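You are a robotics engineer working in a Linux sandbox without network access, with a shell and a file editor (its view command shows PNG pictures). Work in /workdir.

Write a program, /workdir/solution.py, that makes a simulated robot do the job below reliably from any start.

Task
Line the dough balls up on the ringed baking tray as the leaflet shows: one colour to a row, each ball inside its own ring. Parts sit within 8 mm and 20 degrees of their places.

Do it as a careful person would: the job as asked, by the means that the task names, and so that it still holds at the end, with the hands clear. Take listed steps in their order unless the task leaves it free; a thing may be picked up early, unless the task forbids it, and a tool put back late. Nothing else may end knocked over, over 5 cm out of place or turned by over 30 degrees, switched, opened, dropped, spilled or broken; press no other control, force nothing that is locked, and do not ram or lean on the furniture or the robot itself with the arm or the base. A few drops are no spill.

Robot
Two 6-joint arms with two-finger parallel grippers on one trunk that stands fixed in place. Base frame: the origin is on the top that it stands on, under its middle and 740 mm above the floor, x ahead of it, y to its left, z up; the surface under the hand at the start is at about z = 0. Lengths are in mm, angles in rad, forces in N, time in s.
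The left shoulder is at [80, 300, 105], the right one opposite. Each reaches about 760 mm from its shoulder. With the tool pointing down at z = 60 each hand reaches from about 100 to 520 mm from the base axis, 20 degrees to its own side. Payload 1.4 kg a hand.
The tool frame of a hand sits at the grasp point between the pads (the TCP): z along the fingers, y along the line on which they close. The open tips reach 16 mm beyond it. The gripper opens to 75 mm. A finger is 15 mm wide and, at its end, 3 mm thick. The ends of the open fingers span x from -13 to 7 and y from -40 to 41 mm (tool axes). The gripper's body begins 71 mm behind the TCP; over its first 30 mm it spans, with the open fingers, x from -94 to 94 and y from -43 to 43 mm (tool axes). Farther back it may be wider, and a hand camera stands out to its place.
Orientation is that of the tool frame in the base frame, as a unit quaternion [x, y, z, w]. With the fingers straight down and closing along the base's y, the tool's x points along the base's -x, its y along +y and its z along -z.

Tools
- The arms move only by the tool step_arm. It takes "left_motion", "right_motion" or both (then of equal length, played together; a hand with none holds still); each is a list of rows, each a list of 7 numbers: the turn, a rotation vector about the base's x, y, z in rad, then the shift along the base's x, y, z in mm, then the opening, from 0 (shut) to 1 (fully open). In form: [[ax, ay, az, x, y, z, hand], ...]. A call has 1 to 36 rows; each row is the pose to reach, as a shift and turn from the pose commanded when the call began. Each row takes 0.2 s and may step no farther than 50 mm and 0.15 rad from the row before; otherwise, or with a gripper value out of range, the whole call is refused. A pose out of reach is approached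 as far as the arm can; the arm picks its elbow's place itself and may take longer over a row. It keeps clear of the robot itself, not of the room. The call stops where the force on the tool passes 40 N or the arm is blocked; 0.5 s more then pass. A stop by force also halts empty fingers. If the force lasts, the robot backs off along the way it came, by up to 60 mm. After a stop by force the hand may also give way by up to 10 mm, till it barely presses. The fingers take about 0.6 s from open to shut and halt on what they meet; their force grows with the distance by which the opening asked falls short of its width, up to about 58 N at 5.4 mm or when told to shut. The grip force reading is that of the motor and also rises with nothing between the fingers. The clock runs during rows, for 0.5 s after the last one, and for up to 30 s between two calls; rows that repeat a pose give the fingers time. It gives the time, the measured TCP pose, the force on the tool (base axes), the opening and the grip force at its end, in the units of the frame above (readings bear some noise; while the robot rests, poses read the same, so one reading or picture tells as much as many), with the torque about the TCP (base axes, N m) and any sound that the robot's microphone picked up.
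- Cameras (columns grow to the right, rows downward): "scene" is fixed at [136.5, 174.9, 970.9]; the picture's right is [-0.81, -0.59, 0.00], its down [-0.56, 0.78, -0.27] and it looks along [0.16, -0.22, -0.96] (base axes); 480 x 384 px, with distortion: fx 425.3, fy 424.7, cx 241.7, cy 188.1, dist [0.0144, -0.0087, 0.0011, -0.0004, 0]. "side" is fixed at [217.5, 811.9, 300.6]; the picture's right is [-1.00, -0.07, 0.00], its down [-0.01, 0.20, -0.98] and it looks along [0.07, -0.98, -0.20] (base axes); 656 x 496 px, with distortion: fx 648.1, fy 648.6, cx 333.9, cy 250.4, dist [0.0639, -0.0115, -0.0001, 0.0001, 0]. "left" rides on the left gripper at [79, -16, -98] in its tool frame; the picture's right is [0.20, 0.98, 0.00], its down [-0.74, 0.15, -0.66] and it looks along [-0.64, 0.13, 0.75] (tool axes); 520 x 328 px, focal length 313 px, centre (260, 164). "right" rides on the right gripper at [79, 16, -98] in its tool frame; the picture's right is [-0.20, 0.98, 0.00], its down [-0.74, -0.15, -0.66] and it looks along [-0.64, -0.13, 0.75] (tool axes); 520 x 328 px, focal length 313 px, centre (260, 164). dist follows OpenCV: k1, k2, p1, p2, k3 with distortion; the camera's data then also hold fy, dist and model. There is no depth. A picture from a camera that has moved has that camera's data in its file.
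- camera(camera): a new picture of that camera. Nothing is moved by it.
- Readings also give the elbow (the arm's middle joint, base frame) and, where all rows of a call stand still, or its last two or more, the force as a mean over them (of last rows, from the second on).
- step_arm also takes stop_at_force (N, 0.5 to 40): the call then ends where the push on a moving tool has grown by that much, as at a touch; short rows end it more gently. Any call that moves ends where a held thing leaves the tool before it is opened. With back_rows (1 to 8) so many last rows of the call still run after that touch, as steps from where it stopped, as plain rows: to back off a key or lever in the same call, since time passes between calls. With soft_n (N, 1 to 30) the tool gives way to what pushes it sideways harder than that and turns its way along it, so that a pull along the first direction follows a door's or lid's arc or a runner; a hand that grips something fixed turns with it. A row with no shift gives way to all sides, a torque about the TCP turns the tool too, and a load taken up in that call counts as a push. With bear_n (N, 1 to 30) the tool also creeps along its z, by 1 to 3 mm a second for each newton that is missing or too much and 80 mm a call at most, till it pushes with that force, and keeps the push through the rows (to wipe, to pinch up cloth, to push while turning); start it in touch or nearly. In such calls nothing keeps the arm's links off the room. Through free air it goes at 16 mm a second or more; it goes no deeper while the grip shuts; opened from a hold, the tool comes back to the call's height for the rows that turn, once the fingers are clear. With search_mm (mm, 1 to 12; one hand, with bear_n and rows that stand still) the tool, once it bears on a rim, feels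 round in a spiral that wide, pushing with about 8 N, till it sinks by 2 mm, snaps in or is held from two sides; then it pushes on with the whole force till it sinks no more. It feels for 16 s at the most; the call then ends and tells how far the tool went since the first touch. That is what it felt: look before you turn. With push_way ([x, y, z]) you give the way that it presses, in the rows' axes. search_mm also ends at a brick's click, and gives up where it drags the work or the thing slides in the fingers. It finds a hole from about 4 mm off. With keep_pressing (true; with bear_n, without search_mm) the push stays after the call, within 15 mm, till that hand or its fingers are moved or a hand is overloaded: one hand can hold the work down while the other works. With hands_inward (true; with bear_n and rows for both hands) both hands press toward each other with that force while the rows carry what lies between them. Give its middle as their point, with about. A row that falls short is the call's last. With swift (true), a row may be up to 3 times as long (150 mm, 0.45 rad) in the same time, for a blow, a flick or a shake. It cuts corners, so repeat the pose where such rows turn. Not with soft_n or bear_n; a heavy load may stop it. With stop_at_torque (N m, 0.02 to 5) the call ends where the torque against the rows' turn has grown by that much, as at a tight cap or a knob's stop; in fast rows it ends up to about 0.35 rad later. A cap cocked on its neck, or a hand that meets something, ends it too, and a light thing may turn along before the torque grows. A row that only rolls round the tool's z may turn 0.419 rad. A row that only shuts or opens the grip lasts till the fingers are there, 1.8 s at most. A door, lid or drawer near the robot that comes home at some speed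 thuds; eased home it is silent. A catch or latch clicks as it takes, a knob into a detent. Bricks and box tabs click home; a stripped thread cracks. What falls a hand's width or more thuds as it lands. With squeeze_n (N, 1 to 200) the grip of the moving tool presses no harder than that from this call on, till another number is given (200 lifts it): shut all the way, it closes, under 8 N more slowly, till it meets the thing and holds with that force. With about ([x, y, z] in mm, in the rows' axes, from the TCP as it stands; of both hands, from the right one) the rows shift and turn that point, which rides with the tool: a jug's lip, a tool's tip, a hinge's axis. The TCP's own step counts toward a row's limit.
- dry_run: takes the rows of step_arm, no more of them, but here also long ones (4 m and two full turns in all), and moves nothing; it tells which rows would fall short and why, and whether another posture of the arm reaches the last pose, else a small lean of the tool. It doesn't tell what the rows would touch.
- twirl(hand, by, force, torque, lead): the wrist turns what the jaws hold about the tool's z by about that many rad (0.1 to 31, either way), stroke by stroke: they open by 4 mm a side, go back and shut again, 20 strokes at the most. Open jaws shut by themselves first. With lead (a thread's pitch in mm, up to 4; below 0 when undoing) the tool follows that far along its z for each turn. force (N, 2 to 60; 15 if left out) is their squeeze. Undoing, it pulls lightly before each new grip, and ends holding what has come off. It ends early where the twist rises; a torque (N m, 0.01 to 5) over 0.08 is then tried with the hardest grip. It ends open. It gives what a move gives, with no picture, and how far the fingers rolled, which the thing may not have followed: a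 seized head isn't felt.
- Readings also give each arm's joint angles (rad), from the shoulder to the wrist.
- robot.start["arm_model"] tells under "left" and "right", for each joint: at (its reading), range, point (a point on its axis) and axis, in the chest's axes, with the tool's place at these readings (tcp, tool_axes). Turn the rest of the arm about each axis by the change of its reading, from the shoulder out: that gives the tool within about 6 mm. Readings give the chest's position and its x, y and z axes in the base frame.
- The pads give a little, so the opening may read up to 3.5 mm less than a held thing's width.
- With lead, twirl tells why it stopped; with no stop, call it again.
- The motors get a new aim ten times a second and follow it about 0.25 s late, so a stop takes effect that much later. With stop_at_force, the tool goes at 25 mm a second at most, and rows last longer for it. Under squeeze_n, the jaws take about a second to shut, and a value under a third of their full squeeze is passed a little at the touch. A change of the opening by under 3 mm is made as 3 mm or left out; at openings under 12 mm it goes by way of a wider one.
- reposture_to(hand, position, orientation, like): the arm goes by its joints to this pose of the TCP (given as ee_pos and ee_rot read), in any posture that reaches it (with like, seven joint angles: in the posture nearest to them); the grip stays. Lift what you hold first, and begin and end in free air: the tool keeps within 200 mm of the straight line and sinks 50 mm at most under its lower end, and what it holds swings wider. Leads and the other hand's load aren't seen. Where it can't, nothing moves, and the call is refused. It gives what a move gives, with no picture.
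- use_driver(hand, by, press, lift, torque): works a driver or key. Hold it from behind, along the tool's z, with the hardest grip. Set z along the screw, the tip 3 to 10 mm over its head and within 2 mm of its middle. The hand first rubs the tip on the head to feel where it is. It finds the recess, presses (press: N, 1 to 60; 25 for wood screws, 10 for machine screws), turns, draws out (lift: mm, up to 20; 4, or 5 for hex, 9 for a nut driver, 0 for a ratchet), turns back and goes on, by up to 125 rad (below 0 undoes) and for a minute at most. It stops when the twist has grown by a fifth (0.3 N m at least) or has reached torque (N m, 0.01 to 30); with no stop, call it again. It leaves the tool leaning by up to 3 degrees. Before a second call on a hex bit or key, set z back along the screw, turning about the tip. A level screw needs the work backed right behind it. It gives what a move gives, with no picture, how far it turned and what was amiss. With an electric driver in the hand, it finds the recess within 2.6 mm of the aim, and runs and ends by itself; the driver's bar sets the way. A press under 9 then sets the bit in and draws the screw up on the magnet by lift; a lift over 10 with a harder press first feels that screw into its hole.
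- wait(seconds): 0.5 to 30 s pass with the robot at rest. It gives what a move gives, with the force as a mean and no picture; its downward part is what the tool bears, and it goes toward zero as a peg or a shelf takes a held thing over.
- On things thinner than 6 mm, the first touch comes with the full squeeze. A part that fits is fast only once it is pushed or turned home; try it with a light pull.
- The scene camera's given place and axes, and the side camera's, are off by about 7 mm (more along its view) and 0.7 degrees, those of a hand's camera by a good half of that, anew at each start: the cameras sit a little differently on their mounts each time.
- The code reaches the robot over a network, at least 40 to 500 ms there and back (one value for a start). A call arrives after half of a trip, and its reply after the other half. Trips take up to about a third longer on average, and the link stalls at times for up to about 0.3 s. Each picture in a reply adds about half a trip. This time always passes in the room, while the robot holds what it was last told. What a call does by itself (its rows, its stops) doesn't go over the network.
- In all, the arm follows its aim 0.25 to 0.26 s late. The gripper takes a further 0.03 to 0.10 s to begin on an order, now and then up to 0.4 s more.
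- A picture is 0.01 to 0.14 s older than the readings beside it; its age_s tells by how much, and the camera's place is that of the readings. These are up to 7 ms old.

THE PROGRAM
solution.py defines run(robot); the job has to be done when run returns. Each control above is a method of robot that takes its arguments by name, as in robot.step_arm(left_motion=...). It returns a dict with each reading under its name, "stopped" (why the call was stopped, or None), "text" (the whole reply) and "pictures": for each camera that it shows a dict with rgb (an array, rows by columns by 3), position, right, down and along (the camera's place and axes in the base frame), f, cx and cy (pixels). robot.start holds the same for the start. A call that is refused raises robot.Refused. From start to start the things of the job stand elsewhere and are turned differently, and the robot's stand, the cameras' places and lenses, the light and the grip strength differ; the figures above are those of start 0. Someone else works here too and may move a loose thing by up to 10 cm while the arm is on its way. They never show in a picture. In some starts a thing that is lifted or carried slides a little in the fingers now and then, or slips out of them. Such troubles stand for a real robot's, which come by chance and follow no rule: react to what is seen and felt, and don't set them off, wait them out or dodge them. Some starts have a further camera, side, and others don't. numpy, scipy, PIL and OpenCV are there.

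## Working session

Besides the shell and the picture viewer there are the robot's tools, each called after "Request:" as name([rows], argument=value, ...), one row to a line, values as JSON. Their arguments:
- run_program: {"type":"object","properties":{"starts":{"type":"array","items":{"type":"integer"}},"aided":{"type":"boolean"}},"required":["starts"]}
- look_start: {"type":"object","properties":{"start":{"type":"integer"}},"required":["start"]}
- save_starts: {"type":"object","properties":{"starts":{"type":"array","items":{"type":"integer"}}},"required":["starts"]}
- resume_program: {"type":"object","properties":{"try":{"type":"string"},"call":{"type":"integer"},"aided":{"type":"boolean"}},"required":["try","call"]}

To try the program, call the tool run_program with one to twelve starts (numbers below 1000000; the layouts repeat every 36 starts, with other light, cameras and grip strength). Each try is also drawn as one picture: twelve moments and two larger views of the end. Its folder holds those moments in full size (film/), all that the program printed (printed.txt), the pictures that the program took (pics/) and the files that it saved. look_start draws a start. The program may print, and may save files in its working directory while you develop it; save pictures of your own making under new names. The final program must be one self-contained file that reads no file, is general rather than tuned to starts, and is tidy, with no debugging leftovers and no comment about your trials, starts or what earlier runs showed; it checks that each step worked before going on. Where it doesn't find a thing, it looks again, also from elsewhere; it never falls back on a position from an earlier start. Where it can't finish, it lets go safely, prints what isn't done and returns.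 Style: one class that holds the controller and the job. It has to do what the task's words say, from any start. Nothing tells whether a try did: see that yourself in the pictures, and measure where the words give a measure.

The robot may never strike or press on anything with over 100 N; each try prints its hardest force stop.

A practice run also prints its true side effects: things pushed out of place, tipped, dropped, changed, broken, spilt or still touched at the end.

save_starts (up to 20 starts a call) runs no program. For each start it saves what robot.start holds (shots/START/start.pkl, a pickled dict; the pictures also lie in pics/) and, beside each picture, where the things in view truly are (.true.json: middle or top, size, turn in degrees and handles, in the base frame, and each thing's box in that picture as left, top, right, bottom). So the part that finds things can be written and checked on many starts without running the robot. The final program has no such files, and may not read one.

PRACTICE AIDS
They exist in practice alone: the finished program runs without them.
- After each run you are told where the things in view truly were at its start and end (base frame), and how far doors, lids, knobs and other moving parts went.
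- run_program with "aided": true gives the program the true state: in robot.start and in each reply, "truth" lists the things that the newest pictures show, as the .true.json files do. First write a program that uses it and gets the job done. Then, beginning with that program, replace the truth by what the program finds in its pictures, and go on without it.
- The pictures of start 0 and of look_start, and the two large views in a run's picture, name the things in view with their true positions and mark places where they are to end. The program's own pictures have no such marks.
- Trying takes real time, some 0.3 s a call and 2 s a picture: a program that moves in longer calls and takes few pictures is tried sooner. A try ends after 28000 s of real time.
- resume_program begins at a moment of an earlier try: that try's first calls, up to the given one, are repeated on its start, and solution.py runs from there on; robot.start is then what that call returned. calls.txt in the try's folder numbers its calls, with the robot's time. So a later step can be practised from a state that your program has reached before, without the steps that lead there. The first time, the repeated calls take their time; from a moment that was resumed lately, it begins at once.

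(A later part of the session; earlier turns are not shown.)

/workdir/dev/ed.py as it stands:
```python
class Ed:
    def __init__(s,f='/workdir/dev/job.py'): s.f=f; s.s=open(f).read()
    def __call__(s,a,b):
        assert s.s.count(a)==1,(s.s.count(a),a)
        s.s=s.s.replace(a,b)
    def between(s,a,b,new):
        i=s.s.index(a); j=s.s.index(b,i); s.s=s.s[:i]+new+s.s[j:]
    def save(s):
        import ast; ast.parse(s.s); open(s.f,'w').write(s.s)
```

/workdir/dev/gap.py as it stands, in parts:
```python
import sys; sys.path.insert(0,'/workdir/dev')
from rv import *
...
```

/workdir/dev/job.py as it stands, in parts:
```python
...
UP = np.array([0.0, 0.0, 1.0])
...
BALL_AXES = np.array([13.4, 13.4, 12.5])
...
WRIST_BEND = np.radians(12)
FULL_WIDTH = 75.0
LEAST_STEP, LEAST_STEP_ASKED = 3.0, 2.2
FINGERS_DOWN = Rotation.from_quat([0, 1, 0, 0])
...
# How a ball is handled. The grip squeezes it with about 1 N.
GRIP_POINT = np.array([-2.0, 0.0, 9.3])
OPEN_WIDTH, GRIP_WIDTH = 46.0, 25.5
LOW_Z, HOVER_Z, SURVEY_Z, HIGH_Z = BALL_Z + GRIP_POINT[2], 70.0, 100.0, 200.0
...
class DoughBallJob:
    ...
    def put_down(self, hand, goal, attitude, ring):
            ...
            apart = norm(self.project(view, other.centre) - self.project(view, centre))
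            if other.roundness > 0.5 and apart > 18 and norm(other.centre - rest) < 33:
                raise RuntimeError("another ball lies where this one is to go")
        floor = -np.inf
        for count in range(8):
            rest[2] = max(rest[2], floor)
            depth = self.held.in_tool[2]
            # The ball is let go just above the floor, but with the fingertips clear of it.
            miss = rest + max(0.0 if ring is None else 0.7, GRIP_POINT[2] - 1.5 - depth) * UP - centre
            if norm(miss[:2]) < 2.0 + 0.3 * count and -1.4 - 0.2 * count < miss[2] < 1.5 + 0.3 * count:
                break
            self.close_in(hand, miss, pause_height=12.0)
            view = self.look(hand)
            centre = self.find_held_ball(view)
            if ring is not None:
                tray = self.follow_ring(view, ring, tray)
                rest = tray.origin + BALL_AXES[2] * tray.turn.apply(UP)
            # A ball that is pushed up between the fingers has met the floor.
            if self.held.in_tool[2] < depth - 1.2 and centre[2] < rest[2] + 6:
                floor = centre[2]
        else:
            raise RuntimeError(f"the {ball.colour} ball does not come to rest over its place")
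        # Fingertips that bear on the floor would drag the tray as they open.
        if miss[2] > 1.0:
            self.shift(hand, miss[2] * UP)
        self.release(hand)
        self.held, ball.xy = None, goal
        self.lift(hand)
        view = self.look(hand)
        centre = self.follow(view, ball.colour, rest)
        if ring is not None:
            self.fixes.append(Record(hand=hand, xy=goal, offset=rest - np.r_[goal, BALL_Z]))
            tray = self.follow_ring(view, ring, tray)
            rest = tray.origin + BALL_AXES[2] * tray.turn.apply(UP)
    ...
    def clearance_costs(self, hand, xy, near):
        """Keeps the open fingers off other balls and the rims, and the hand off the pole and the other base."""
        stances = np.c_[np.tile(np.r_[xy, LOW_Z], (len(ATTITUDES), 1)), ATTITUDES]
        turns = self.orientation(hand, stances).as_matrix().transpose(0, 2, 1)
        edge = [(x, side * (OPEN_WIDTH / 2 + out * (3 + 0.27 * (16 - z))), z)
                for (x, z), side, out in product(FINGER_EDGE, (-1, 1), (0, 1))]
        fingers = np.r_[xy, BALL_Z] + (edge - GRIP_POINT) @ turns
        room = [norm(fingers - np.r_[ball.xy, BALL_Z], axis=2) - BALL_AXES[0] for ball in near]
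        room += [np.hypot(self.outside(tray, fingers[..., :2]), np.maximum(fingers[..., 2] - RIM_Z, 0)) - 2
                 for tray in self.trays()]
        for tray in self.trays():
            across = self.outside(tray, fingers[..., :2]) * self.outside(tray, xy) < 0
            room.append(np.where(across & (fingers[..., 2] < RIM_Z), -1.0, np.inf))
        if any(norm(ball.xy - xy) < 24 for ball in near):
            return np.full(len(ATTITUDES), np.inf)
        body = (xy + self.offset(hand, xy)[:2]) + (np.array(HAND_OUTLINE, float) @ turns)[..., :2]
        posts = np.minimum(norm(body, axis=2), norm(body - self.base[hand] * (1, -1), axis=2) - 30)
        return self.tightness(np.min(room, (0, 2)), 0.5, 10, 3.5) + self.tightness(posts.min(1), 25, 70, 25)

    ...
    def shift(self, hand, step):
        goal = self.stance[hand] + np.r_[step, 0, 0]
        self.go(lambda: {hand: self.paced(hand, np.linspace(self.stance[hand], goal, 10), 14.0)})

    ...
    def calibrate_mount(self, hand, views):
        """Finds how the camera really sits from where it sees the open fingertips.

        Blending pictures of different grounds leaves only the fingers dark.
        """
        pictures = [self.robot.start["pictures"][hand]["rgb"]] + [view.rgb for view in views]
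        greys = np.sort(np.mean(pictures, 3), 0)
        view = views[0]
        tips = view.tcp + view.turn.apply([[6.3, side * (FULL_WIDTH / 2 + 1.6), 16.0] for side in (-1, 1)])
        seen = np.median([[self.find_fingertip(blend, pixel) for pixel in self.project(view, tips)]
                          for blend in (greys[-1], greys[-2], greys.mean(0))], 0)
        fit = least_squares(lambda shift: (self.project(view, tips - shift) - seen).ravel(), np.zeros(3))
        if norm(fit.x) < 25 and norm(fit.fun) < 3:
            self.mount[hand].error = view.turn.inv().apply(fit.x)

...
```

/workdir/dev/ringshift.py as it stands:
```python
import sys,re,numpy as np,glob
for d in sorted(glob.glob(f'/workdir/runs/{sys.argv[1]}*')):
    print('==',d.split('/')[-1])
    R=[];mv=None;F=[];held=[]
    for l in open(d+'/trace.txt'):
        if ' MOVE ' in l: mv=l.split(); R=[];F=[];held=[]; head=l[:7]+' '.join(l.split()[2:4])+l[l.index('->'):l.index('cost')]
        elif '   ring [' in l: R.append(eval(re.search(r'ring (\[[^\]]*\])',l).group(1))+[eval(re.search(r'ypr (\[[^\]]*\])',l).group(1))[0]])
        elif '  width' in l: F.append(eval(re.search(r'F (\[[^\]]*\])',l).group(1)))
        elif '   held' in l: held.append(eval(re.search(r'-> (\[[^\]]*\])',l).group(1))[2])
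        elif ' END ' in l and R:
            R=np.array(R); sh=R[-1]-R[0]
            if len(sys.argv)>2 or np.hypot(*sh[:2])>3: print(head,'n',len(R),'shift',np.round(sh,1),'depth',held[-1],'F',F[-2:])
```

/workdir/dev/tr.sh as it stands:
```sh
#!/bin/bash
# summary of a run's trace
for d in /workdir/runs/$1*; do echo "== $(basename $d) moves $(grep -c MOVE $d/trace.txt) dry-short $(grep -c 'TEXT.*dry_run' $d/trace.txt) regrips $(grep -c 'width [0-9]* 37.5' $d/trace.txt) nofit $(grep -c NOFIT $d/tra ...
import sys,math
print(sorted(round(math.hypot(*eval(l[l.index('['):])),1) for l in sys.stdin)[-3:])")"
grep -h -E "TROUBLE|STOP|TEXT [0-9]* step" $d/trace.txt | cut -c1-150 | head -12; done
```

Request:
run_program(starts=[33,40,48,53])

```text
start 33: the program ran to its end; ended at 667 s after 487 calls; force stops 0; side effects: none; picture: runs/031_start33/film.png
truly, at the start (base frame, mm): ringed baking tray middle [327.0, 425.0, 14.0], turned 131.0 degrees; chilled dough ball middle [151.0, 36.0, 16.0], turned -2.0 degrees; chilled dough ball middle [260.0, 111.0, 16.0], turned 95.0 degrees; chilled dough ball middle [217.0, -19.0, 16.0], turned 141.0 degrees; chilled dough ball middle [274.0, -10.0, 16.0], turned -126.0 degrees; chilled dough ball middle [206.0, 43.0, 16.0], turned -81.0 degrees; chilled dough ball middle [345.0, -63.0, 16.0], turned 8.0 degrees; chilled dough ball middle [268.0, 51.0, 16.0], turned -149.0 degrees; chilled dough ball middle [285.0, -70.0, 16.0], turned -99.0 degrees; chilled dough ball middle [196.0, 104.0, 16.0], turned -162.0 degrees; chilled dough ball middle [166.0, -88.0, 16.0], turned -100.0 degrees; chilled dough ball middle [161.0, -29.0, 16.0], turned -78.0 degrees; chilled dough ball middle [227.0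, -81.0, 16.0], turned -58.0 degrees; chilled dough ball middle [325.0, 60.0, 16.0], turned -8.0 degrees; chilled dough ball middle [141.0, 96.0, 16.0], turned -174.0 degrees; chilled dough ball middle [315.0, 122.0, 16.0], turned -34.0 degrees
truly, at the end (base frame, mm): ringed baking tray middle [327.0, 425.0, 14.0], turned 131.0 degrees; chilled dough ball middle [338.0, 503.0, 16.0], turned 102.0 degrees; chilled dough ball middle [439.0, 385.0, 16.0], turned 111.0 degrees; chilled dough ball middle [372.0, 463.0, 16.0], turned -129.0 degrees; chilled dough ball middle [302.0, 542.0, 16.0], turned 30.0 degrees; chilled dough ball middle [406.0, 425.0, 16.0], turned -3.0 degrees; chilled dough ball middle [393.0, 348.0, 16.0], turned 118.0 degrees; chilled dough ball middle [361.0, 386.0, 16.0], turned -85.0 degrees; chilled dough ball middle [259.0, 503.0, 16.0], turned -13.0 degrees; chilled dough ball middle [292.0, 463.0, 16.0], turned -76.0 degrees; chilled dough ball middle [326.0, 425.0, 16.0], turned -2.0 degrees; chilled dough ball middle [312.0, 345.0, 16.0], turned 3.0 degrees; chilled dough ball middle [350.0, 306.0, 16.0], turned 29.0 degrees; chilled dough ball middle [279.0, 385.0, 16.0], turned 54.0 degrees; chilled dough ball middle [246.0, 424.0, 16.0], turned -77.0 degrees; chilled dough ball middle [212.0, 465.0, 16.0], turned 2.0 degrees
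Looking again: the ringed tray is no longer where it was.
Looking again: the yellow ball is no longer where it was.
Looking again: the yellow ball has left the fingers.
Looking again: the ringed tray is no longer where it was.
Looking again: the ringed tray is no longer where it was.
Done: each ball lies in a ring of its colour's row.

start 40: the program ran to its end; ended at 1120 s after 779 calls; force stops 0; side effects: none; picture: runs/031_start40/film.png
truly, at the start (base frame, mm): ringed baking tray middle [307.0, 231.0, 14.0], turned -31.0 degrees; chilled dough ball middle [197.0, -138.0, 16.0], turned -13.0 degrees; chilled dough ball middle [318.0, -85.0, 16.0], turned 84.0 degrees; chilled dough ball middle [251.0, -204.0, 16.0], turned 131.0 degrees; chilled dough ball middle [309.0, -206.0, 16.0], turned -137.0 degrees; chilled dough ball middle [252.0, -141.0, 16.0], turned -91.0 degrees; chilled dough ball middle [370.0, -271.0, 16.0], turned -3.0 degrees; chilled dough ball middle [315.0, -145.0, 16.0], turned -160.0 degrees; chilled dough ball middle [309.0, -267.0, 16.0], turned -110.0 degrees; chilled dough ball middle [254.0, -80.0, 16.0], turned -173.0 degrees; chilled dough ball middle [189.0, -263.0, 16.0], turned -111.0 degrees; chilled dough ball middle [194.0, -204.0, 16.0], turned -89.0 degrees; chilled dough ball middle [250.0, -267.0, 16.0], turned -69.0 degrees; chilled dough ball middle [372.0, -147.0, 16.0], turned -19.0 degrees; chilled dough ball middle [198.0, -77.0, 16.0], turned 175.0 degrees; chilled dough ball middle [374.0, -84.0, 16.0], turned -45.0 degrees
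truly, at the end (base frame, mm): ringed baking tray middle [307.0, 231.0, 14.0], turned -31.0 degrees; chilled dough ball middle [428.0, 227.0, 16.0], turned 140.0 degrees; chilled dough ball middle [251.0, 335.0, 16.0], turned -142.0 degrees; chilled dough ball middle [295.0, 308.0, 16.0], turned -109.0 degrees; chilled dough ball middle [381.0, 256.0, 16.0], turned -37.0 degrees; chilled dough ball middle [338.0, 282.0, 16.0], turned 42.0 degrees; chilled dough ball middle [396.0, 176.0, 16.0], turned 160.0 degrees; chilled dough ball middle [351.0, 204.0, 16.0], turned -177.0 degrees; chilled dough ball middle [262.0, 258.0, 16.0], turned -96.0 degrees; chilled dough ball middle [307.0, 232.0, 16.0], turned -75.0 degrees; chilled dough ball middle [218.0, 284.0, 16.0], turned 43.0 degrees; chilled dough ball middle [321.0, 153.0, 16.0], turned -119.0 degrees; chilled dough ball middle [363.0, 126.0, 16.0], turned 96.0 degrees; chilled dough ball middle [231.0, 206.0, 16.0], turned -40.0 degrees; chilled dough ball middle [275.0, 180.0, 16.0], turned -92.0 degrees; chilled dough ball middle [187.0, 234.0, 16.0], turned -67.0 degrees
Looking again: the yellow ball is no longer where it was.
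Looking again: the yellow ball has left the fingers.
Looking again: the ringed tray is no longer where it was.
Looking again: the rings are not where they were.
Done: each ball lies in a ring of its colour's row.

start 48: the program ran to its end; ended at 645 s after 479 calls; force stops 0; side effects: none; picture: runs/031_start48/film.png
truly, at the start (base frame, mm): ringed baking tray middle [274.0, 542.0, 14.0], turned -113.0 degrees; chilled dough ball middle [180.0, 192.0, 16.0], turned -6.0 degrees; chilled dough ball middle [294.0, 259.0, 16.0], turned 91.0 degrees; chilled dough ball middle [242.0, 132.0, 16.0], turned 138.0 degrees; chilled dough ball middle [300.0, 137.0, 16.0], turned -130.0 degrees; chilled dough ball middle [235.0, 195.0, 16.0], turned -84.0 degrees; chilled dough ball middle [367.0, 80.0, 16.0], turned 4.0 degrees; chilled dough ball middle [298.0, 199.0, 16.0], turned -153.0 degrees; chilled dough ball middle [307.0, 77.0, 16.0], turned -103.0 degrees; chilled dough ball middle [229.0, 256.0, 16.0], turned -166.0 degrees; chilled dough ball middle [187.0, 67.0, 16.0], turned -104.0 degrees; chilled dough ball middle [185.0, 126.0, 16.0], turned -82.0 degrees; chilled dough ball middle [248.0, 70.0, 16.0], turned -62.0 degrees; chilled dough ball middle [355.0, 204.0, 16.0], turned -12.0 degrees; chilled dough ball middle [174.0, 252.0, 16.0], turned -178.0 degrees; chilled dough ball middle [350.0, 267.0, 16.0], turned -38.0 degrees
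truly, at the end (base frame, mm): ringed baking tray middle [274.0, 542.0, 14.0], turned -113.0 degrees; chilled dough ball middle [349.0, 568.0, 16.0], turned 76.0 degrees; chilled dough ball middle [289.0, 423.0, 16.0], turned 129.0 degrees; chilled dough ball middle [310.0, 471.0, 16.0], turned -143.0 degrees; chilled dough ball middle [371.0, 615.0, 16.0], turned 45.0 degrees; chilled dough ball middle [331.0, 522.0, 16.0], turned -14.0 degrees; chilled dough ball middle [316.0, 639.0, 16.0], turned 93.0 degrees; chilled dough ball middle [254.0, 496.0, 16.0], turned -84.0 degrees; chilled dough ball middle [295.0, 591.0, 16.0], turned -29.0 degrees; chilled dough ball middle [235.0, 449.0, 16.0], turned -111.0 degrees; chilled dough ball middle [274.0, 545.0, 16.0], turned 9.0 degrees; chilled dough ball middle [240.0, 614.0, 16.0], turned 35.0 degrees; chilled dough ball middle [177.0, 471.0, 16.0], turned 45.0 degrees; chilled dough ball middle [198.0, 519.0, 16.0], turned 65.0 degrees; chilled dough ball middle [259.0, 664.0, 16.0], turned -18.0 degrees; chilled dough ball middle [219.0, 566.0, 16.0], turned 27.0 degrees
Looking again: the ringed tray is no longer where it was.
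Looking again: the yellow ball is no longer where it was.
Looking again: the yellow ball has left the fingers.
Looking again: the ringed tray is no longer where it was.
Looking again: the ringed tray is no longer where it was.
Done: each ball lies in a ring of its colour's row.

start 53: the program ran to its end; ended at 638 s after 493 calls; force stops 0; side effects: none; picture: runs/031_start53/film.png
truly, at the start (base frame, mm): ringed baking tray middle [292.0, 599.0, 14.0], turned 35.0 degrees; chilled dough ball middle [264.0, 257.0, 16.0], turned -27.0 degrees; chilled dough ball middle [395.0, 278.0, 16.0], turned 69.0 degrees; chilled dough ball middle [301.0, 179.0, 16.0], turned 116.0 degrees; chilled dough ball middle [356.0, 163.0, 16.0], turned -152.0 degrees; chilled dough ball middle [317.0, 240.0, 16.0], turned -106.0 degrees; chilled dough ball middle [399.0, 85.0, 16.0], turned -18.0 degrees; chilled dough ball middle [377.0, 221.0, 16.0], turned -175.0 degrees; chilled dough ball middle [341.0, 104.0, 16.0], turned -125.0 degrees; chilled dough ball middle [334.0, 299.0, 16.0], turned 173.0 degrees; chilled dough ball middle [226.0, 138.0, 16.0], turned -125.0 degrees; chilled dough ball middle [245.0, 194.0, 16.0], turned -103.0 degrees; chilled dough ball middle [284.0, 118.0, 16.0], turned -83.0 degrees; chilled dough ball middle [432.0, 204.0, 16.0], turned -33.0 degrees; chilled dough ball middle [281.0, 315.0, 16.0], turned 161.0 degrees; chilled dough ball middle [450.0, 265.0, 16.0], turned -60.0 degrees
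truly, at the end (base frame, mm): ringed baking tray middle [294.0, 602.0, 14.0], turned 35.0 degrees; chilled dough ball middle [301.0, 683.0, 16.0], turned -48.0 degrees; chilled dough ball middle [344.0, 714.0, 16.0], turned 130.0 degrees; chilled dough ball middle [216.0, 623.0, 16.0], turned -150.0 degrees; chilled dough ball middle [257.0, 653.0, 16.0], turned -64.0 degrees; chilled dough ball middle [173.0, 591.0, 16.0], turned -23.0 degrees; chilled dough ball middle [379.0, 666.0, 16.0], turned 65.0 degrees; chilled dough ball middle [208.0, 545.0, 16.0], turned -101.0 degrees; chilled dough ball middle [291.0, 603.0, 16.0], turned -36.0 degrees; chilled dough ball middle [337.0, 632.0, 16.0], turned 145.0 degrees; chilled dough ball middle [250.0, 574.0, 16.0], turned -21.0 degrees; chilled dough ball middle [242.0, 494.0, 16.0], turned -24.0 degrees; chilled dough ball middle [329.0, 554.0, 16.0], turned 0.0 degrees; chilled dough ball middle [285.0, 525.0, 16.0], turned 27.0 degrees; chilled dough ball middle [413.0, 613.0, 16.0], turned 107.0 degrees; chilled dough ball middle [372.0, 583.0, 16.0], turned -12.0 degrees
Looking again: the ringed tray is no longer where it was.
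Looking again: the yellow ball is no longer where it was.
Looking again: the yellow ball has left the fingers.
Looking again: another ball lies where this one is to go.
Looking again: the ringed tray is no longer where it was.
Done: each ball lies in a ring of its colour's row.
```

```bash
cd /workdir && python3 dev/ringshift.py 031 | cut -c1-170; dev/tr.sh 031_start53; ls runs/031_start53
```

```text
== 031_start33
== 031_start40
== 031_start48
== 031_start53
 121.1 left yellow-> [215.8, 626.5] r 361.8 [0.0, 15.0] ring 1  n 4 shift [-3.3  2.   1.1 -0.5] depth 7.2 F [[-0.8, -0.1, 0.3], [-2.4, -3.3, 1.4]]
 606.1 left brown-> [408.2, 617.4] r 471.2 [0.0, 105.0] ring 14  n 5 shift [5.3 1.6 1.4 0. ] depth 7.2 F [[3.4, 2.5, 2.7], [-2.5, -2.2, -1.0]]
== 031_start53 moves 20 dry-short 0 regrips 4 nofit 0 worstdev [2.3, 2.8, 3.7]
  39.8 TROUBLE-EMU tray [37.4, -4.5]
  72.3 TROUBLE 48 the ringed tray is no longer where it was
 146.1 TROUBLE-EMU ball [349.9, 170.4] [317.7, 214.5]
 150.1 TROUBLE 111 the yellow ball is no longer where it was
 229.8 TROUBLE-EMU drop
 233.2 TROUBLE 177 the yellow ball has left the fingers
 326.1 TROUBLE-EMU pitch [-42.9, -29.4]
 342.5 TROUBLE 252 another ball lies where this one is to go
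 443.9 TROUBLE-EMU row [33.9, -49.5]
 460.1 TROUBLE 345 the ringed tray is no longer where it was
calls.txt
film
film.png
log.pkl
pics
printed.txt
solution.py
trace.txt
```

```bash
cd /workdir && sed -n '/121.1 MOVE/,/146.1/p' runs/031_start53/trace.txt | cut -c1-150 | head -26 | tail -20; echo;  sed -n '/606.1 MOVE/,$p' runs/031_start53/trace.txt | cut -c1-150 | tail -24
```

```text
 121.1 MOVE left yellow [295.0, 187.7] r 260.5 [0.0, 15.0] -> [215.8, 626.5] r 361.8 [0.0, 15.0] ring 1 cost 0.0
 125.3    local [3.6, -13.3, -1.1] prior [4.7, -9.9, -1.1]
 125.3    miss 88 [-3.1, -0.9, -46.0] at [301.2, 177.6, 69.4] aim-read [-1.5, 0.2, 0.6]
 127.3    ball raw-prior [-0.7, -0.3, 0.6] 0.98 tool [-3.9, -0.3, 31.3]
 127.3    miss 90 [1.0, -1.6, -22.0] at [296.7, 178.0, 45.6] aim-read [-0.2, -1.0, -1.6]
 129.1    ball raw-prior [-1.3, 0.1, 0.3] 0.98 tool [-1.3, -0.1, 8.5]
 130.3   width 92 28.5 28.1 N 0.1 z 22.7 F [-1.3, 0.6, 0.2] fix [2.3, -13.8, -0.8]
 131.3   width 92 25.9 25.2 N 0.7 z 22.9 F [-2.7, 0.2, 0.5] fix [2.3, -13.8, -0.8]
 137.4    held [-1.3, -0.0, 8.5] -> [-1.3, 0.2, 7.2] raw [-2.4, 0.4, 8.6] 0.84
 137.4    local [-5.3, 0.6, 1.4] prior [-5.3, 0.6, 1.4]
 137.4    ring [209.0, 629.9, 4.9] ypr [3.9, -0.5, 3.0] own 1.00/1.00 found 9.1 vis 6.8 score 4.9
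 137.4    miss 97 [-2.6, -0.4, -47.4] at [211.2, 627.6, 72.7] aim-read [-0.6, -0.5, -2.7]
 139.8    held [-1.3, 0.2, 7.2] -> [-1.3, 0.1, 7.1] raw [-2.6, 0.4, 8.8] 1.00
 139.8    ring [209.4, 629.4, 4.8] ypr [3.8, -0.6, 3.2] own 0.57/0.70 found 7.5 vis 2.7 score 0.0
 139.8    miss 99 [1.9, 0.3, -12.8] at [207.0, 626.6, 37.8] aim-read [1.0, 0.1, -3.2]
 141.5    held [-1.3, 0.1, 7.1] -> [-1.3, 0.1, 7.2] raw [-1.7, 0.1, 7.8] 0.95
 141.5    ring [211.3, 628.1, 4.6] ypr [3.5, -0.6, 3.2] own 0.40/0.42 found 6.7 vis 2.0 score 0.0
 142.8   width 101 29.5 29.2 N 0.0 z 23.2 F [-0.8, -0.1, 0.3] fix [2.3, -13.8, -0.8]
 144.0   width 101 46.0 46.4 N 0.0 z 23.4 F [-2.4, -3.3, 1.4] fix [2.3, -13.8, -0.8]
 146.1    ball raw-prior [-6.5, 4.8, 2.2] 0.98 tool [-3.0, 7.7, 48.5]

 609.4    miss 471 [-3.4, 0.1, -46.9] at [282.0, 317.6, 70.0] aim-read [-2.1, -2.2, 0.0]
 611.2    ball raw-prior [-0.2, -0.4, -0.1] 1.00 tool [-3.8, 1.9, 30.1]
 611.2    miss 473 [2.1, 1.3, -20.9] at [276.1, 315.7, 43.8] aim-read [0.4, -0.2, -0.7]
 613.0    ball raw-prior [-0.9, -0.6, 0.2] 1.00 tool [-0.8, 0.3, 8.6]
 614.3   width 475 28.5 28.8 N 0.0 z 21.8 F [1.1, 0.6, 0.9] fix [2.6, -7.7, -1.6]
 615.2   width 475 26.3 25.9 N 0.2 z 21.8 F [-1.9, -0.5, -0.1] fix [2.6, -7.7, -1.6]
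 620.5    held [-0.8, 0.0, 8.6] -> [-0.8, 0.3, 7.3] raw [-0.8, 0.3, 7.2] 0.94
 620.5    local [-3.2, 0.2, 1.7] prior [-1.1, 0.7, 1.6]
 620.5    ring [403.9, 620.6, 5.8] ypr [3.9, -2.3, 2.1] own 1.00/1.00 found 3.0 vis 2.9 score 2.4
 620.5    miss 480 [-4.3, 1.8, -45.2] at [408.5, 620.1, 71.5] aim-read [-1.4, -2.0, -1.5]
 622.9    held [-0.8, 0.3, 7.3] -> [-0.8, 0.2, 7.1] raw [-1.3, 0.3, 7.7] 0.95
 622.9    ring [404.1, 619.6, 6.8] ypr [3.8, -2.3, 2.2] own 0.55/0.65 found 2.7 vis 1.6 score 0.0
 622.9    miss 482 [2.6, 0.9, -7.7] at [401.8, 619.9, 34.7] aim-read [1.0, -0.0, 2.1]
 624.4    held [-0.8, 0.2, 7.1] -> [-0.8, 0.2, 7.2] raw [-1.4, 0.3, 7.9] 0.95
 624.4    ring [404.3, 618.9, 5.4] ypr [3.7, -2.2, 2.2] own 0.50/0.55 found 2.5 vis 1.6 score 0.0
 624.4    miss 484 [0.8, -0.8, -5.3] at [403.9, 620.9, 30.8] aim-read [1.4, -0.2, -1.7]
 625.9    held [-0.8, 0.2, 7.2] -> [-0.8, 0.2, 7.2] raw [-1.1, 0.3, 7.5] 0.91
 625.9    ring [405.0, 617.6, 5.3] ypr [3.6, -2.1, 2.2] own 0.47/0.47 found 2.4 vis 0.8 score 0.0
 627.1   width 486 29.5 29.9 N 0.1 z 23.9 F [3.4, 2.5, 2.7] fix [2.6, -7.7, -1.6]
 628.0   width 486 46.0 45.7 N 0.0 z 25.6 F [-2.5, -2.2, -1.0] fix [2.6, -7.7, -1.6]
 630.2    ball raw-prior [3.6, 4.6, 1.6] 1.00 tool [-0.2, 6.3, 48.1]
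 630.2    ring [409.2, 622.2, 7.2] ypr [3.9, -2.3, 2.2] own 0.82/1.00 found 3.2 vis 2.9 score 0.0
 630.2   END True dev [-0.7, 0.3]
 637.8 SURVEY 15 empty [] ('tray', [294.0, 610.0], 35, 'off', [2.4, 1.1, 3.2, 2.2, 1.8, 2.8, 1.1, 1.6, 1.4, 0.9, 1.1, 4.1, 1.6, 2.6, 1.6])
```

```bash
cd /workdir && cat > dev/clear.py <<'E'
import sys,re,numpy as np,glob
rows=[]
for pat in sys.argv[1:]:
  for d in sorted(glob.glob(f'/workdir/runs/{pat}*')):
    R=[];held=[];z=None;pick=None
    for l in open(d+'/trace.txt'):
        if ' MOVE ' in l: R=[];held=[];z=None;pick=None
        elif '   ring [' in l: R.append(eval(re.search(r'ring (\[[^\]]*\])',l).group(1)))
        elif '  width' in l and ' 29.5 ' in l and R and z is None: z=float(re.search(r' z (\S+)',l).group(1))-16-R[-1][2]; last=R[-1]
        elif '   held' in l:
            a,b=[eval(x) for x in re.findall(r'\[[^\]]*\]',l)[:2]]; held.append(b[2]); pick=pick or a[2]
        elif ' END True' in l and R and z is not None: rows.append((z,np.hypot(*np.subtract(R[-1],R[0])[:2]),held[-1],pick))
a=np.array(rows); print(len(a))
for lo,hi in ((-9,2),(2,2.5),(2.5,3),(3,3.5),(3.5,4),(4,5),(5,6),(6,20)):
    m=(a[:,0]>=lo)&(a[:,0]<hi)
    if m.any(): print(lo,hi,m.sum(),'shift top',np.sort(a[m,1])[-4:].round(1))
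print('depth',np.percentile(a[:,2],[0,2,10,50,90,98,100]).round(1),'pick',np.percentile(a[:,3],[0,2,10,50,90,98,100]).round(1))
E
python3 dev/clear.py 027 028 029 030 031
```

```text
290
2 2.5 4 shift top [0.5 0.8 4.2 4.6]
2.5 3 9 shift top [1.4 1.6 3.9 5.5]
3 3.5 25 shift top [1.2 1.2 1.3 1.9]
3.5 4 43 shift top [1.6 1.6 1.7 2. ]
4 5 79 shift top [1.8 1.8 1.8 2.1]
5 6 72 shift top [1.6 1.7 2.  2.1]
6 20 58 shift top [1.6 1.7 1.9 2. ]
depth [ 3.4  5.4  6.7  8.   9.6 10.5 11.3] pick [ 7.3  7.7  8.1  9.1 10.6 11.1 11.3]
```

```bash
cd /workdir && cat > dev/q.py <<'E'
import sys; sys.path.insert(0,'/workdir/dev')
from ed import Ed
rep=Ed()
rep('''GRIP_POINT = np.array([-2.0, 0.0, 9.3])
''','''GRIP_POINT = np.array([-2.0, 0.0, 9.9])
TIP_CLEARANCE = 4.4
''')
rep('''FULL_WIDTH = 75.0
''','''FULL_WIDTH, TIP_Z = 75.0, 16.0
''')
rep('''            miss = rest + max(0.0 if ring is None else 0.7, GRIP_POINT[2] - 1.5 - depth) * UP - centre
''','''            least_gap = TIP_CLEARANCE + TIP_Z - depth - BALL_AXES[2]
            miss = rest + max(0.0 if ring is None else 0.7, least_gap) * UP - centre
''')
rep('''        # Fingertips that bear on the floor would drag the tray as they open.
        if miss[2] > 1.0:
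            self.shift(hand, miss[2] * UP)
''','''        # The hand goes on settling, and fingertips that bear on the floor would drag the tray as they open.
        too_low = rest[2] + least_gap - centre[2]
        if too_low > 0:
            self.shift(hand, (too_low + 1) * UP)
''')
rep('''side * (FULL_WIDTH / 2 + 1.6), 16.0] for''','''side * (FULL_WIDTH / 2 + 1.6), TIP_Z] for''')
rep('''out * (3 + 0.27 * (16 - z))), z)''','''out * (3 + 0.27 * (TIP_Z - z))), z)''')
rep.save()
E
python3 dev/q.py; cat dev/job.py dev/tail.py > solution.py; cat dev/tilt.py dev/gap.py | head -50
```

```text
"""true tilt of the ball nearest the tool through each move of an aided run"""
import sys; sys.path.insert(0,'/workdir/dev')
from rv import *
import os
def moves(R):
    out=[];cur=None;last=None;state='open'
    for n,name,k,r in R.log:
        if name=='step_arm':
            hand=[h for h in SIDES if h+'_motion' in k]
            if len(hand)==1:
                h=hand[0]; w=r[h+'_grip_width']; last=(h,r)
                if state=='open' and w<27: state='held'; cur=dict(h=h,pre=pre,w=w,held=[],n=n,F=r[h+'_grasp_force'])
                elif state=='held' and w>40: state='rel'
        if name=='camera' and k['camera'] in SIDES and last and 'truth' in r:
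            T=r['truth']; T=T['things'] if isinstance(T,dict) else T
            B=[t for t in T if 'ball' in t['name']]
            if not B: continue
            p=np.array(last[1][last[0]+'_ee_pos'])
            if state=='held': b=max(B,key=lambda t:t['centre'][2]-.3*norm(np.array(t['centre'])-p)) if not cur['held'] else min(B,key=lambda t:norm(np.array(t['centre'][:2])-cur['held'][-1]['centre'][:2])); cur['held'].append(b)
            elif state=='rel':
                cur['post']=min(B,key=lambda t:norm(np.array(t['centre'])-cur['held'][-1]['centre'])); out.append(cur); state='open'
            else:
                pre=min(B,key=lambda t:norm(np.array(t['centre'])-p))
    return out
if __name__=='__main__':
  for d in sorted(glob.glob('/workdir/runs/'+sys.argv[1]+'*')):
    R=Run(os.path.basename(d)); print(d)
    for m in moves(R):
        print(m['n'],m['h'][0],'w',m['w'],'pre',m['pre']['tilt'],'held',[b['tilt'] for b in m['held']],'z',m['held'][-1]['centre'][2],m['held'][-1]['foot_top_z'],'post',m['post']['tilt'],(np.array(m['post']['centre'])-m['held'][-1]['centre'])[:2],m['post']['size'])
import sys; sys.path.insert(0,'/workdir/dev')
from rv import *
import os,re
for d in sorted(glob.glob('/workdir/runs/'+sys.argv[1]+'*')):
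    R=Run(os.path.basename(d)); A=[]
    for blk in open(d+'/trace.txt').read().split(' MOVE ')[1:]:
        h=blk.split()[0]; m=re.search(r'width (\d+) (46.0|29.5)',blk)
        if not m: continue
        pre=blk[:m.start()]; held=re.findall(r'held (\[.*?\]) -> (\[.*?\])',pre); ring=re.findall(r'ring (\[.*?\]) ypr',pre)
        if not held: continue
        n=int(m[1]); v=R.view(n); c=v.tcp+v.turn.apply(eval(held[-1][1]))
        T=R.by[n][3]['truth']; T=T['things'] if isinstance(T,dict) else T
        b=min((t for t in T if 'ball' in t['name']),key=lambda t:norm(np.array(t['centre'])-c))
        k=R.by[n+1][3]; sink=k[h+'_ee_pos'][2]-R.by[n-1][3][h+'_ee_pos'][2]
        A.append([h=='left',c[2]-12.5-eval(ring[-1])[2] if ring else np.nan,b['centre'][2]-15.6,eval(held[-1][1])[2],eval(held[0][0])[2],sink])
    A=np.array(A)
    for h in (1,0):
        a=A[A[:,0]==h]
        if len(a): print(d[-11:],'left' if h else 'right',len(a),'true-est %.1f sd %.1f'%(np.nanmean(a[:,2]-a[:,1]),np.nanstd(a[:,2]-a[:,1])),'depth %.1f (grip %.1f) sink %.1f'%(a[:,3].mean(),a[:,4].mean(),a[:,5].mean()),'true',np.sort(a[:,2]).round().astype(int).tolist())
```

Request:
run_program(starts=[53,42,62,37,45,51], aided=true)

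```text
start 53: the program ran to its end; ended at 451 s after 387 calls; force stops 0; side effects: none; picture: runs/032_start53/film.png
truly, at the start (base frame, mm): ringed baking tray middle [292.0, 599.0, 14.0], turned 35.0 degrees; chilled dough ball middle [264.0, 257.0, 16.0], turned -27.0 degrees; chilled dough ball middle [395.0, 278.0, 16.0], turned 69.0 degrees; chilled dough ball middle [301.0, 179.0, 16.0], turned 116.0 degrees; chilled dough ball middle [356.0, 163.0, 16.0], turned -152.0 degrees; chilled dough ball middle [317.0, 240.0, 16.0], turned -106.0 degrees; chilled dough ball middle [399.0, 85.0, 16.0], turned -18.0 degrees; chilled dough ball middle [377.0, 221.0, 16.0], turned -175.0 degrees; chilled dough ball middle [341.0, 104.0, 16.0], turned -125.0 degrees; chilled dough ball middle [334.0, 299.0, 16.0], turned 173.0 degrees; chilled dough ball middle [226.0, 138.0, 16.0], turned -125.0 degrees; chilled dough ball middle [245.0, 194.0, 16.0], turned -103.0 degrees; chilled dough ball middle [284.0, 118.0, 16.0], turned -83.0 degrees; chilled dough ball middle [432.0, 204.0, 16.0], turned -33.0 degrees; chilled dough ball middle [281.0, 315.0, 16.0], turned 161.0 degrees; chilled dough ball middle [450.0, 265.0, 16.0], turned -60.0 degrees
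truly, at the end (base frame, mm): ringed baking tray middle [292.0, 599.0, 14.0], turned 35.0 degrees; chilled dough ball middle [171.0, 590.0, 16.0], turned 55.0 degrees; chilled dough ball middle [341.0, 710.0, 16.0], turned 39.0 degrees; chilled dough ball middle [215.0, 620.0, 16.0], turned -152.0 degrees; chilled dough ball middle [301.0, 677.0, 16.0], turned -160.0 degrees; chilled dough ball middle [258.0, 652.0, 16.0], turned -31.0 degrees; chilled dough ball middle [336.0, 630.0, 16.0], turned 66.0 degrees; chilled dough ball middle [207.0, 542.0, 16.0], turned -101.0 degrees; chilled dough ball middle [292.0, 601.0, 16.0], turned -36.0 degrees; chilled dough ball middle [380.0, 661.0, 16.0], turned -138.0 degrees; chilled dough ball middle [250.0, 571.0, 16.0], turned -24.0 degrees; chilled dough ball middle [241.0, 491.0, 16.0], turned -25.0 degrees; chilled dough ball middle [327.0, 552.0, 16.0], turned -2.0 degrees; chilled dough ball middle [285.0, 522.0, 16.0], turned 27.0 degrees; chilled dough ball middle [412.0, 610.0, 16.0], turned -164.0 degrees; chilled dough ball middle [368.0, 581.0, 16.0], turned -14.0 degrees
Done: each ball lies in a ring of its colour's row.

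start 42: the program ran to its end; ended at 571 s after 363 calls; force stops 0; side effects: none; picture: runs/032_start42/film.png
truly, at the start (base frame, mm): ringed baking tray middle [288.0, 604.0, 14.0], turned -40.0 degrees; chilled dough ball middle [192.0, 255.0, 16.0], turned -8.0 degrees; chilled dough ball middle [309.0, 317.0, 16.0], turned 88.0 degrees; chilled dough ball middle [252.0, 193.0, 16.0], turned 135.0 degrees; chilled dough ball middle [310.0, 196.0, 16.0], turned -133.0 degrees; chilled dough ball middle [247.0, 256.0, 16.0], turned -87.0 degrees; chilled dough ball middle [375.0, 136.0, 16.0], turned 1.0 degrees; chilled dough ball middle [310.0, 257.0, 16.0], turned -156.0 degrees; chilled dough ball middle [314.0, 135.0, 16.0], turned -106.0 degrees; chilled dough ball middle [244.0, 317.0, 16.0], turned -168.0 degrees; chilled dough ball middle [194.0, 130.0, 16.0], turned -106.0 degrees; chilled dough ball middle [195.0, 189.0, 16.0], turned -84.0 degrees; chilled dough ball middle [255.0, 130.0, 16.0], turned -64.0 degrees; chilled dough ball middle [368.0, 260.0, 16.0], turned -14.0 degrees; chilled dough ball middle [189.0, 316.0, 16.0], turned 179.0 degrees; chilled dough ball middle [365.0, 323.0, 16.0], turned -41.0 degrees
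truly, at the end (base frame, mm): ringed baking tray middle [290.0, 606.0, 14.0], turned -40.0 degrees; chilled dough ball middle [249.0, 718.0, 16.0], turned -73.0 degrees; chilled dough ball middle [287.0, 685.0, 16.0], turned 53.0 degrees; chilled dough ball middle [328.0, 650.0, 16.0], turned 129.0 degrees; chilled dough ball middle [368.0, 618.0, 16.0], turned -154.0 degrees; chilled dough ball middle [406.0, 587.0, 16.0], turned 60.0 degrees; chilled dough ball middle [251.0, 641.0, 16.0], turned 111.0 degrees; chilled dough ball middle [330.0, 574.0, 16.0], turned -99.0 degrees; chilled dough ball middle [210.0, 674.0, 16.0], turned -38.0 degrees; chilled dough ball middle [371.0, 538.0, 16.0], turned -171.0 degrees; chilled dough ball middle [291.0, 607.0, 16.0], turned 5.0 degrees; chilled dough ball middle [292.0, 528.0, 16.0], turned -13.0 degrees; chilled dough ball middle [172.0, 628.0, 16.0], turned 70.0 degrees; chilled dough ball middle [211.0, 595.0, 16.0], turned 59.0 degrees; chilled dough ball middle [331.0, 492.0, 16.0], turned -121.0 degrees; chilled dough ball middle [252.0, 559.0, 16.0], turned 10.0 degrees
Done: each ball lies in a ring of its colour's row.

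start 62: the program ran to its end; ended at 732 s after 574 calls; force stops 0; side effects: none; picture: runs/032_start62/film.png
truly, at the start (base frame, mm): ringed baking tray middle [290.0, 211.0, 14.0], turned 112.0 degrees; chilled dough ball middle [222.0, -119.0, 16.0], turned -6.0 degrees; chilled dough ball middle [336.0, -51.0, 16.0], turned 91.0 degrees; chilled dough ball middle [284.0, -178.0, 16.0], turned 138.0 degrees; chilled dough ball middle [342.0, -173.0, 16.0], turned -130.0 degrees; chilled dough ball middle [277.0, -115.0, 16.0], turned -84.0 degrees; chilled dough ball middle [410.0, -230.0, 16.0], turned 4.0 degrees; chilled dough ball middle [340.0, -111.0, 16.0], turned -153.0 degrees; chilled dough ball middle [349.0, -234.0, 16.0], turned -103.0 degrees; chilled dough ball middle [271.0, -54.0, 16.0], turned -166.0 degrees; chilled dough ball middle [229.0, -243.0, 16.0], turned -104.0 degrees; chilled dough ball middle [227.0, -184.0, 16.0], turned -82.0 degrees; chilled dough ball middle [290.0, -241.0, 16.0], turned -62.0 degrees; chilled dough ball middle [397.0, -106.0, 16.0], turned -12.0 degrees; chilled dough ball middle [216.0, -58.0, 16.0], turned -178.0 degrees; chilled dough ball middle [392.0, -44.0, 16.0], turned -38.0 degrees
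truly, at the end (base frame, mm): ringed baking tray middle [290.0, 211.0, 14.0], turned 112.0 degrees; chilled dough ball middle [385.0, 136.0, 16.0], turned 108.0 degrees; chilled dough ball middle [365.0, 184.0, 16.0], turned -166.0 degrees; chilled dough ball middle [346.0, 232.0, 16.0], turned 125.0 degrees; chilled dough ball middle [325.0, 280.0, 16.0], turned -15.0 degrees; chilled dough ball middle [306.0, 327.0, 16.0], turned 35.0 degrees; chilled dough ball middle [330.0, 112.0, 16.0], turned 112.0 degrees; chilled dough ball middle [269.0, 257.0, 16.0], turned -37.0 degrees; chilled dough ball middle [250.0, 305.0, 16.0], turned 40.0 degrees; chilled dough ball middle [290.0, 210.0, 16.0], turned -128.0 degrees; chilled dough ball middle [309.0, 162.0, 16.0], turned 18.0 degrees; chilled dough ball middle [214.0, 236.0, 16.0], turned -40.0 degrees; chilled dough ball middle [231.0, 188.0, 16.0], turned 50.0 degrees; chilled dough ball middle [254.0, 139.0, 16.0], turned 24.0 degrees; chilled dough ball middle [274.0, 93.0, 16.0], turned 96.0 degrees; chilled dough ball middle [193.0, 281.0, 16.0], turned 130.0 degrees
Done: each ball lies in a ring of its colour's row.

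start 37: the program ran to its end; ended at 827 s after 501 calls; force stops 0; side effects: none; picture: runs/032_start37/film.png
truly, at the start (base frame, mm): ringed baking tray middle [302.0, 364.0, 14.0], turned -107.0 degrees; chilled dough ball middle [197.0, -72.0, 16.0], turned -5.0 degrees; chilled dough ball middle [310.0, -3.0, 16.0], turned 91.0 degrees; chilled dough ball middle [259.0, -131.0, 16.0], turned 138.0 degrees; chilled dough ball middle [317.0, -125.0, 16.0], turned -130.0 degrees; chilled dough ball middle [252.0, -68.0, 16.0], turned -84.0 degrees; chilled dough ball middle [386.0, -181.0, 16.0], turned 4.0 degrees; chilled dough ball middle [314.0, -63.0, 16.0], turned -153.0 degrees; chilled dough ball middle [325.0, -186.0, 16.0], turned -103.0 degrees; chilled dough ball middle [245.0, -7.0, 16.0], turned -165.0 degrees; chilled dough ball middle [205.0, -197.0, 16.0], turned -103.0 degrees; chilled dough ball middle [203.0, -138.0, 16.0], turned -81.0 degrees; chilled dough ball middle [266.0, -193.0, 16.0], turned -61.0 degrees; chilled dough ball middle [372.0, -58.0, 16.0], turned -11.0 degrees; chilled dough ball middle [190.0, -12.0, 16.0], turned -178.0 degrees; chilled dough ball middle [366.0, 5.0, 16.0], turned -38.0 degrees
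truly, at the end (base frame, mm): ringed baking tray middle [302.0, 364.0, 14.0], turned -107.0 degrees; chilled dough ball middle [346.0, 296.0, 16.0], turned 82.0 degrees; chilled dough ball middle [375.0, 396.0, 16.0], turned 156.0 degrees; chilled dough ball middle [359.0, 345.0, 16.0], turned 140.0 degrees; chilled dough ball middle [329.0, 247.0, 16.0], turned -26.0 degrees; chilled dough ball middle [390.0, 446.0, 16.0], turned -15.0 degrees; chilled dough ball middle [272.0, 264.0, 16.0], turned 109.0 degrees; chilled dough ball middle [302.0, 363.0, 16.0], turned -159.0 degrees; chilled dough ball middle [289.0, 313.0, 16.0], turned 6.0 degrees; chilled dough ball middle [319.0, 413.0, 16.0], turned -83.0 degrees; chilled dough ball middle [333.0, 463.0, 16.0], turned -5.0 degrees; chilled dough ball middle [274.0, 480.0, 16.0], turned -41.0 degrees; chilled dough ball middle [214.0, 280.0, 16.0], turned 58.0 degrees; chilled dough ball middle [229.0, 329.0, 16.0], turned -23.0 degrees; chilled dough ball middle [261.0, 432.0, 16.0], turned -78.0 degrees; chilled dough ball middle [243.0, 380.0, 16.0], turned 122.0 degrees
Done: each ball lies in a ring of its colour's row.

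start 45: the program ran to its end; ended at 671 s after 459 calls; force stops 0; side effects: none; picture: runs/032_start45/film.png
truly, at the start (base frame, mm): ringed baking tray middle [264.0, 77.0, 14.0], turned 22.0 degrees; chilled dough ball middle [224.0, -277.0, 16.0], turned 9.0 degrees; chilled dough ball middle [316.0, -181.0, 16.0], turned 106.0 degrees; chilled dough ball middle [299.0, -317.0, 16.0], turned 153.0 degrees; chilled dough ball middle [354.0, -297.0, 16.0], turned -115.0 degrees; chilled dough ball middle [276.0, -259.0, 16.0], turned -69.0 degrees; chilled dough ball middle [434.0, -334.0, 16.0], turned 19.0 degrees; chilled dough ball middle [336.0, -238.0, 16.0], turned -138.0 degrees; chilled dough ball middle [377.0, -354.0, 16.0], turned -88.0 degrees; chilled dough ball middle [254.0, -201.0, 16.0], turned -150.0 degrees; chilled dough ball middle [264.0, -395.0, 16.0], turned -88.0 degrees; chilled dough ball middle [246.0, -338.0, 16.0], turned -66.0 degrees; chilled dough ball middle [322.0, -376.0, 16.0], turned -46.0 degrees; chilled dough ball middle [390.0, -218.0, 16.0], turned 4.0 degrees; chilled dough ball middle [202.0, -220.0, 16.0], turned -163.0 degrees; chilled dough ball middle [368.0, -159.0, 16.0], turned -23.0 degrees
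truly, at the end (base frame, mm): ringed baking tray middle [264.0, 77.0, 14.0], turned 22.0 degrees; chilled dough ball middle [239.0, 3.0, 16.0], turned 62.0 degrees; chilled dough ball middle [191.0, -17.0, 16.0], turned 146.0 degrees; chilled dough ball middle [289.0, 22.0, 16.0], turned -167.0 degrees; chilled dough ball middle [337.0, 44.0, 16.0], turned -64.0 degrees; chilled dough ball middle [383.0, 60.0, 16.0], turned 20.0 degrees; chilled dough ball middle [311.0, 98.0, 16.0], turned 176.0 degrees; chilled dough ball middle [360.0, 115.0, 16.0], turned -42.0 degrees; chilled dough ball middle [217.0, 58.0, 16.0], turned -11.0 degrees; chilled dough ball middle [168.0, 38.0, 16.0], turned -105.0 degrees; chilled dough ball middle [265.0, 78.0, 16.0], turned -77.0 degrees; chilled dough ball middle [193.0, 115.0, 16.0], turned -56.0 degrees; chilled dough ball middle [240.0, 134.0, 16.0], turned 110.0 degrees; chilled dough ball middle [289.0, 151.0, 16.0], turned 65.0 degrees; chilled dough ball middle [145.0, 95.0, 16.0], turned -128.0 degrees; chilled dough ball middle [338.0, 171.0, 16.0], turned 34.0 degrees
Done: each ball lies in a ring of its colour's row.

start 51: the program ran to its end; ended at 448 s after 342 calls; force stops 0; side effects: none; picture: runs/032_start51/film.png
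truly, at the start (base frame, mm): ringed baking tray middle [243.0, 524.0, 14.0], turned 168.0 degrees; chilled dough ball middle [232.0, 224.0, 16.0], turned -13.0 degrees; chilled dough ball middle [354.0, 276.0, 16.0], turned 84.0 degrees; chilled dough ball middle [286.0, 157.0, 16.0], turned 130.0 degrees; chilled dough ball middle [345.0, 155.0, 16.0], turned -137.0 degrees; chilled dough ball middle [287.0, 220.0, 16.0], turned -92.0 degrees; chilled dough ball middle [405.0, 90.0, 16.0], turned -3.0 degrees; chilled dough ball middle [350.0, 216.0, 16.0], turned -160.0 degrees; chilled dough ball middle [344.0, 94.0, 16.0], turned -110.0 degrees; chilled dough ball middle [289.0, 282.0, 16.0], turned -173.0 degrees; chilled dough ball middle [224.0, 99.0, 16.0], turned -111.0 degrees; chilled dough ball middle [229.0, 158.0, 16.0], turned -89.0 degrees; chilled dough ball middle [285.0, 94.0, 16.0], turned -69.0 degrees; chilled dough ball middle [408.0, 214.0, 16.0], turned -19.0 degrees; chilled dough ball middle [234.0, 285.0, 16.0], turned 175.0 degrees; chilled dough ball middle [410.0, 277.0, 16.0], turned -45.0 degrees
truly, at the end (base frame, mm): ringed baking tray middle [243.0, 524.0, 14.0], turned 168.0 degrees; chilled dough ball middle [256.0, 584.0, 16.0], turned 65.0 degrees; chilled dough ball middle [156.0, 606.0, 16.0], turned 123.0 degrees; chilled dough ball middle [205.0, 595.0, 16.0], turned -134.0 degrees; chilled dough ball middle [359.0, 561.0, 16.0], turned -89.0 degrees; chilled dough ball middle [306.0, 572.0, 16.0], turned -24.0 degrees; chilled dough ball middle [142.0, 547.0, 16.0], turned 97.0 degrees; chilled dough ball middle [192.0, 537.0, 16.0], turned -84.0 degrees; chilled dough ball middle [243.0, 525.0, 16.0], turned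 -23.0 degrees; chilled dough ball middle [294.0, 514.0, 16.0], turned -127.0 degrees; chilled dough ball middle [344.0, 502.0, 16.0], turned -44.0 degrees; chilled dough ball middle [180.0, 476.0, 16.0], turned 7.0 degrees; chilled dough ball middle [332.0, 444.0, 16.0], turned 1.0 degrees; chilled dough ball middle [282.0, 456.0, 16.0], turned 30.0 degrees; chilled dough ball middle [128.0, 489.0, 16.0], turned -109.0 degrees; chilled dough ball middle [231.0, 466.0, 16.0], turned 2.0 degrees
Done: each ball lies in a ring of its colour's row.
```

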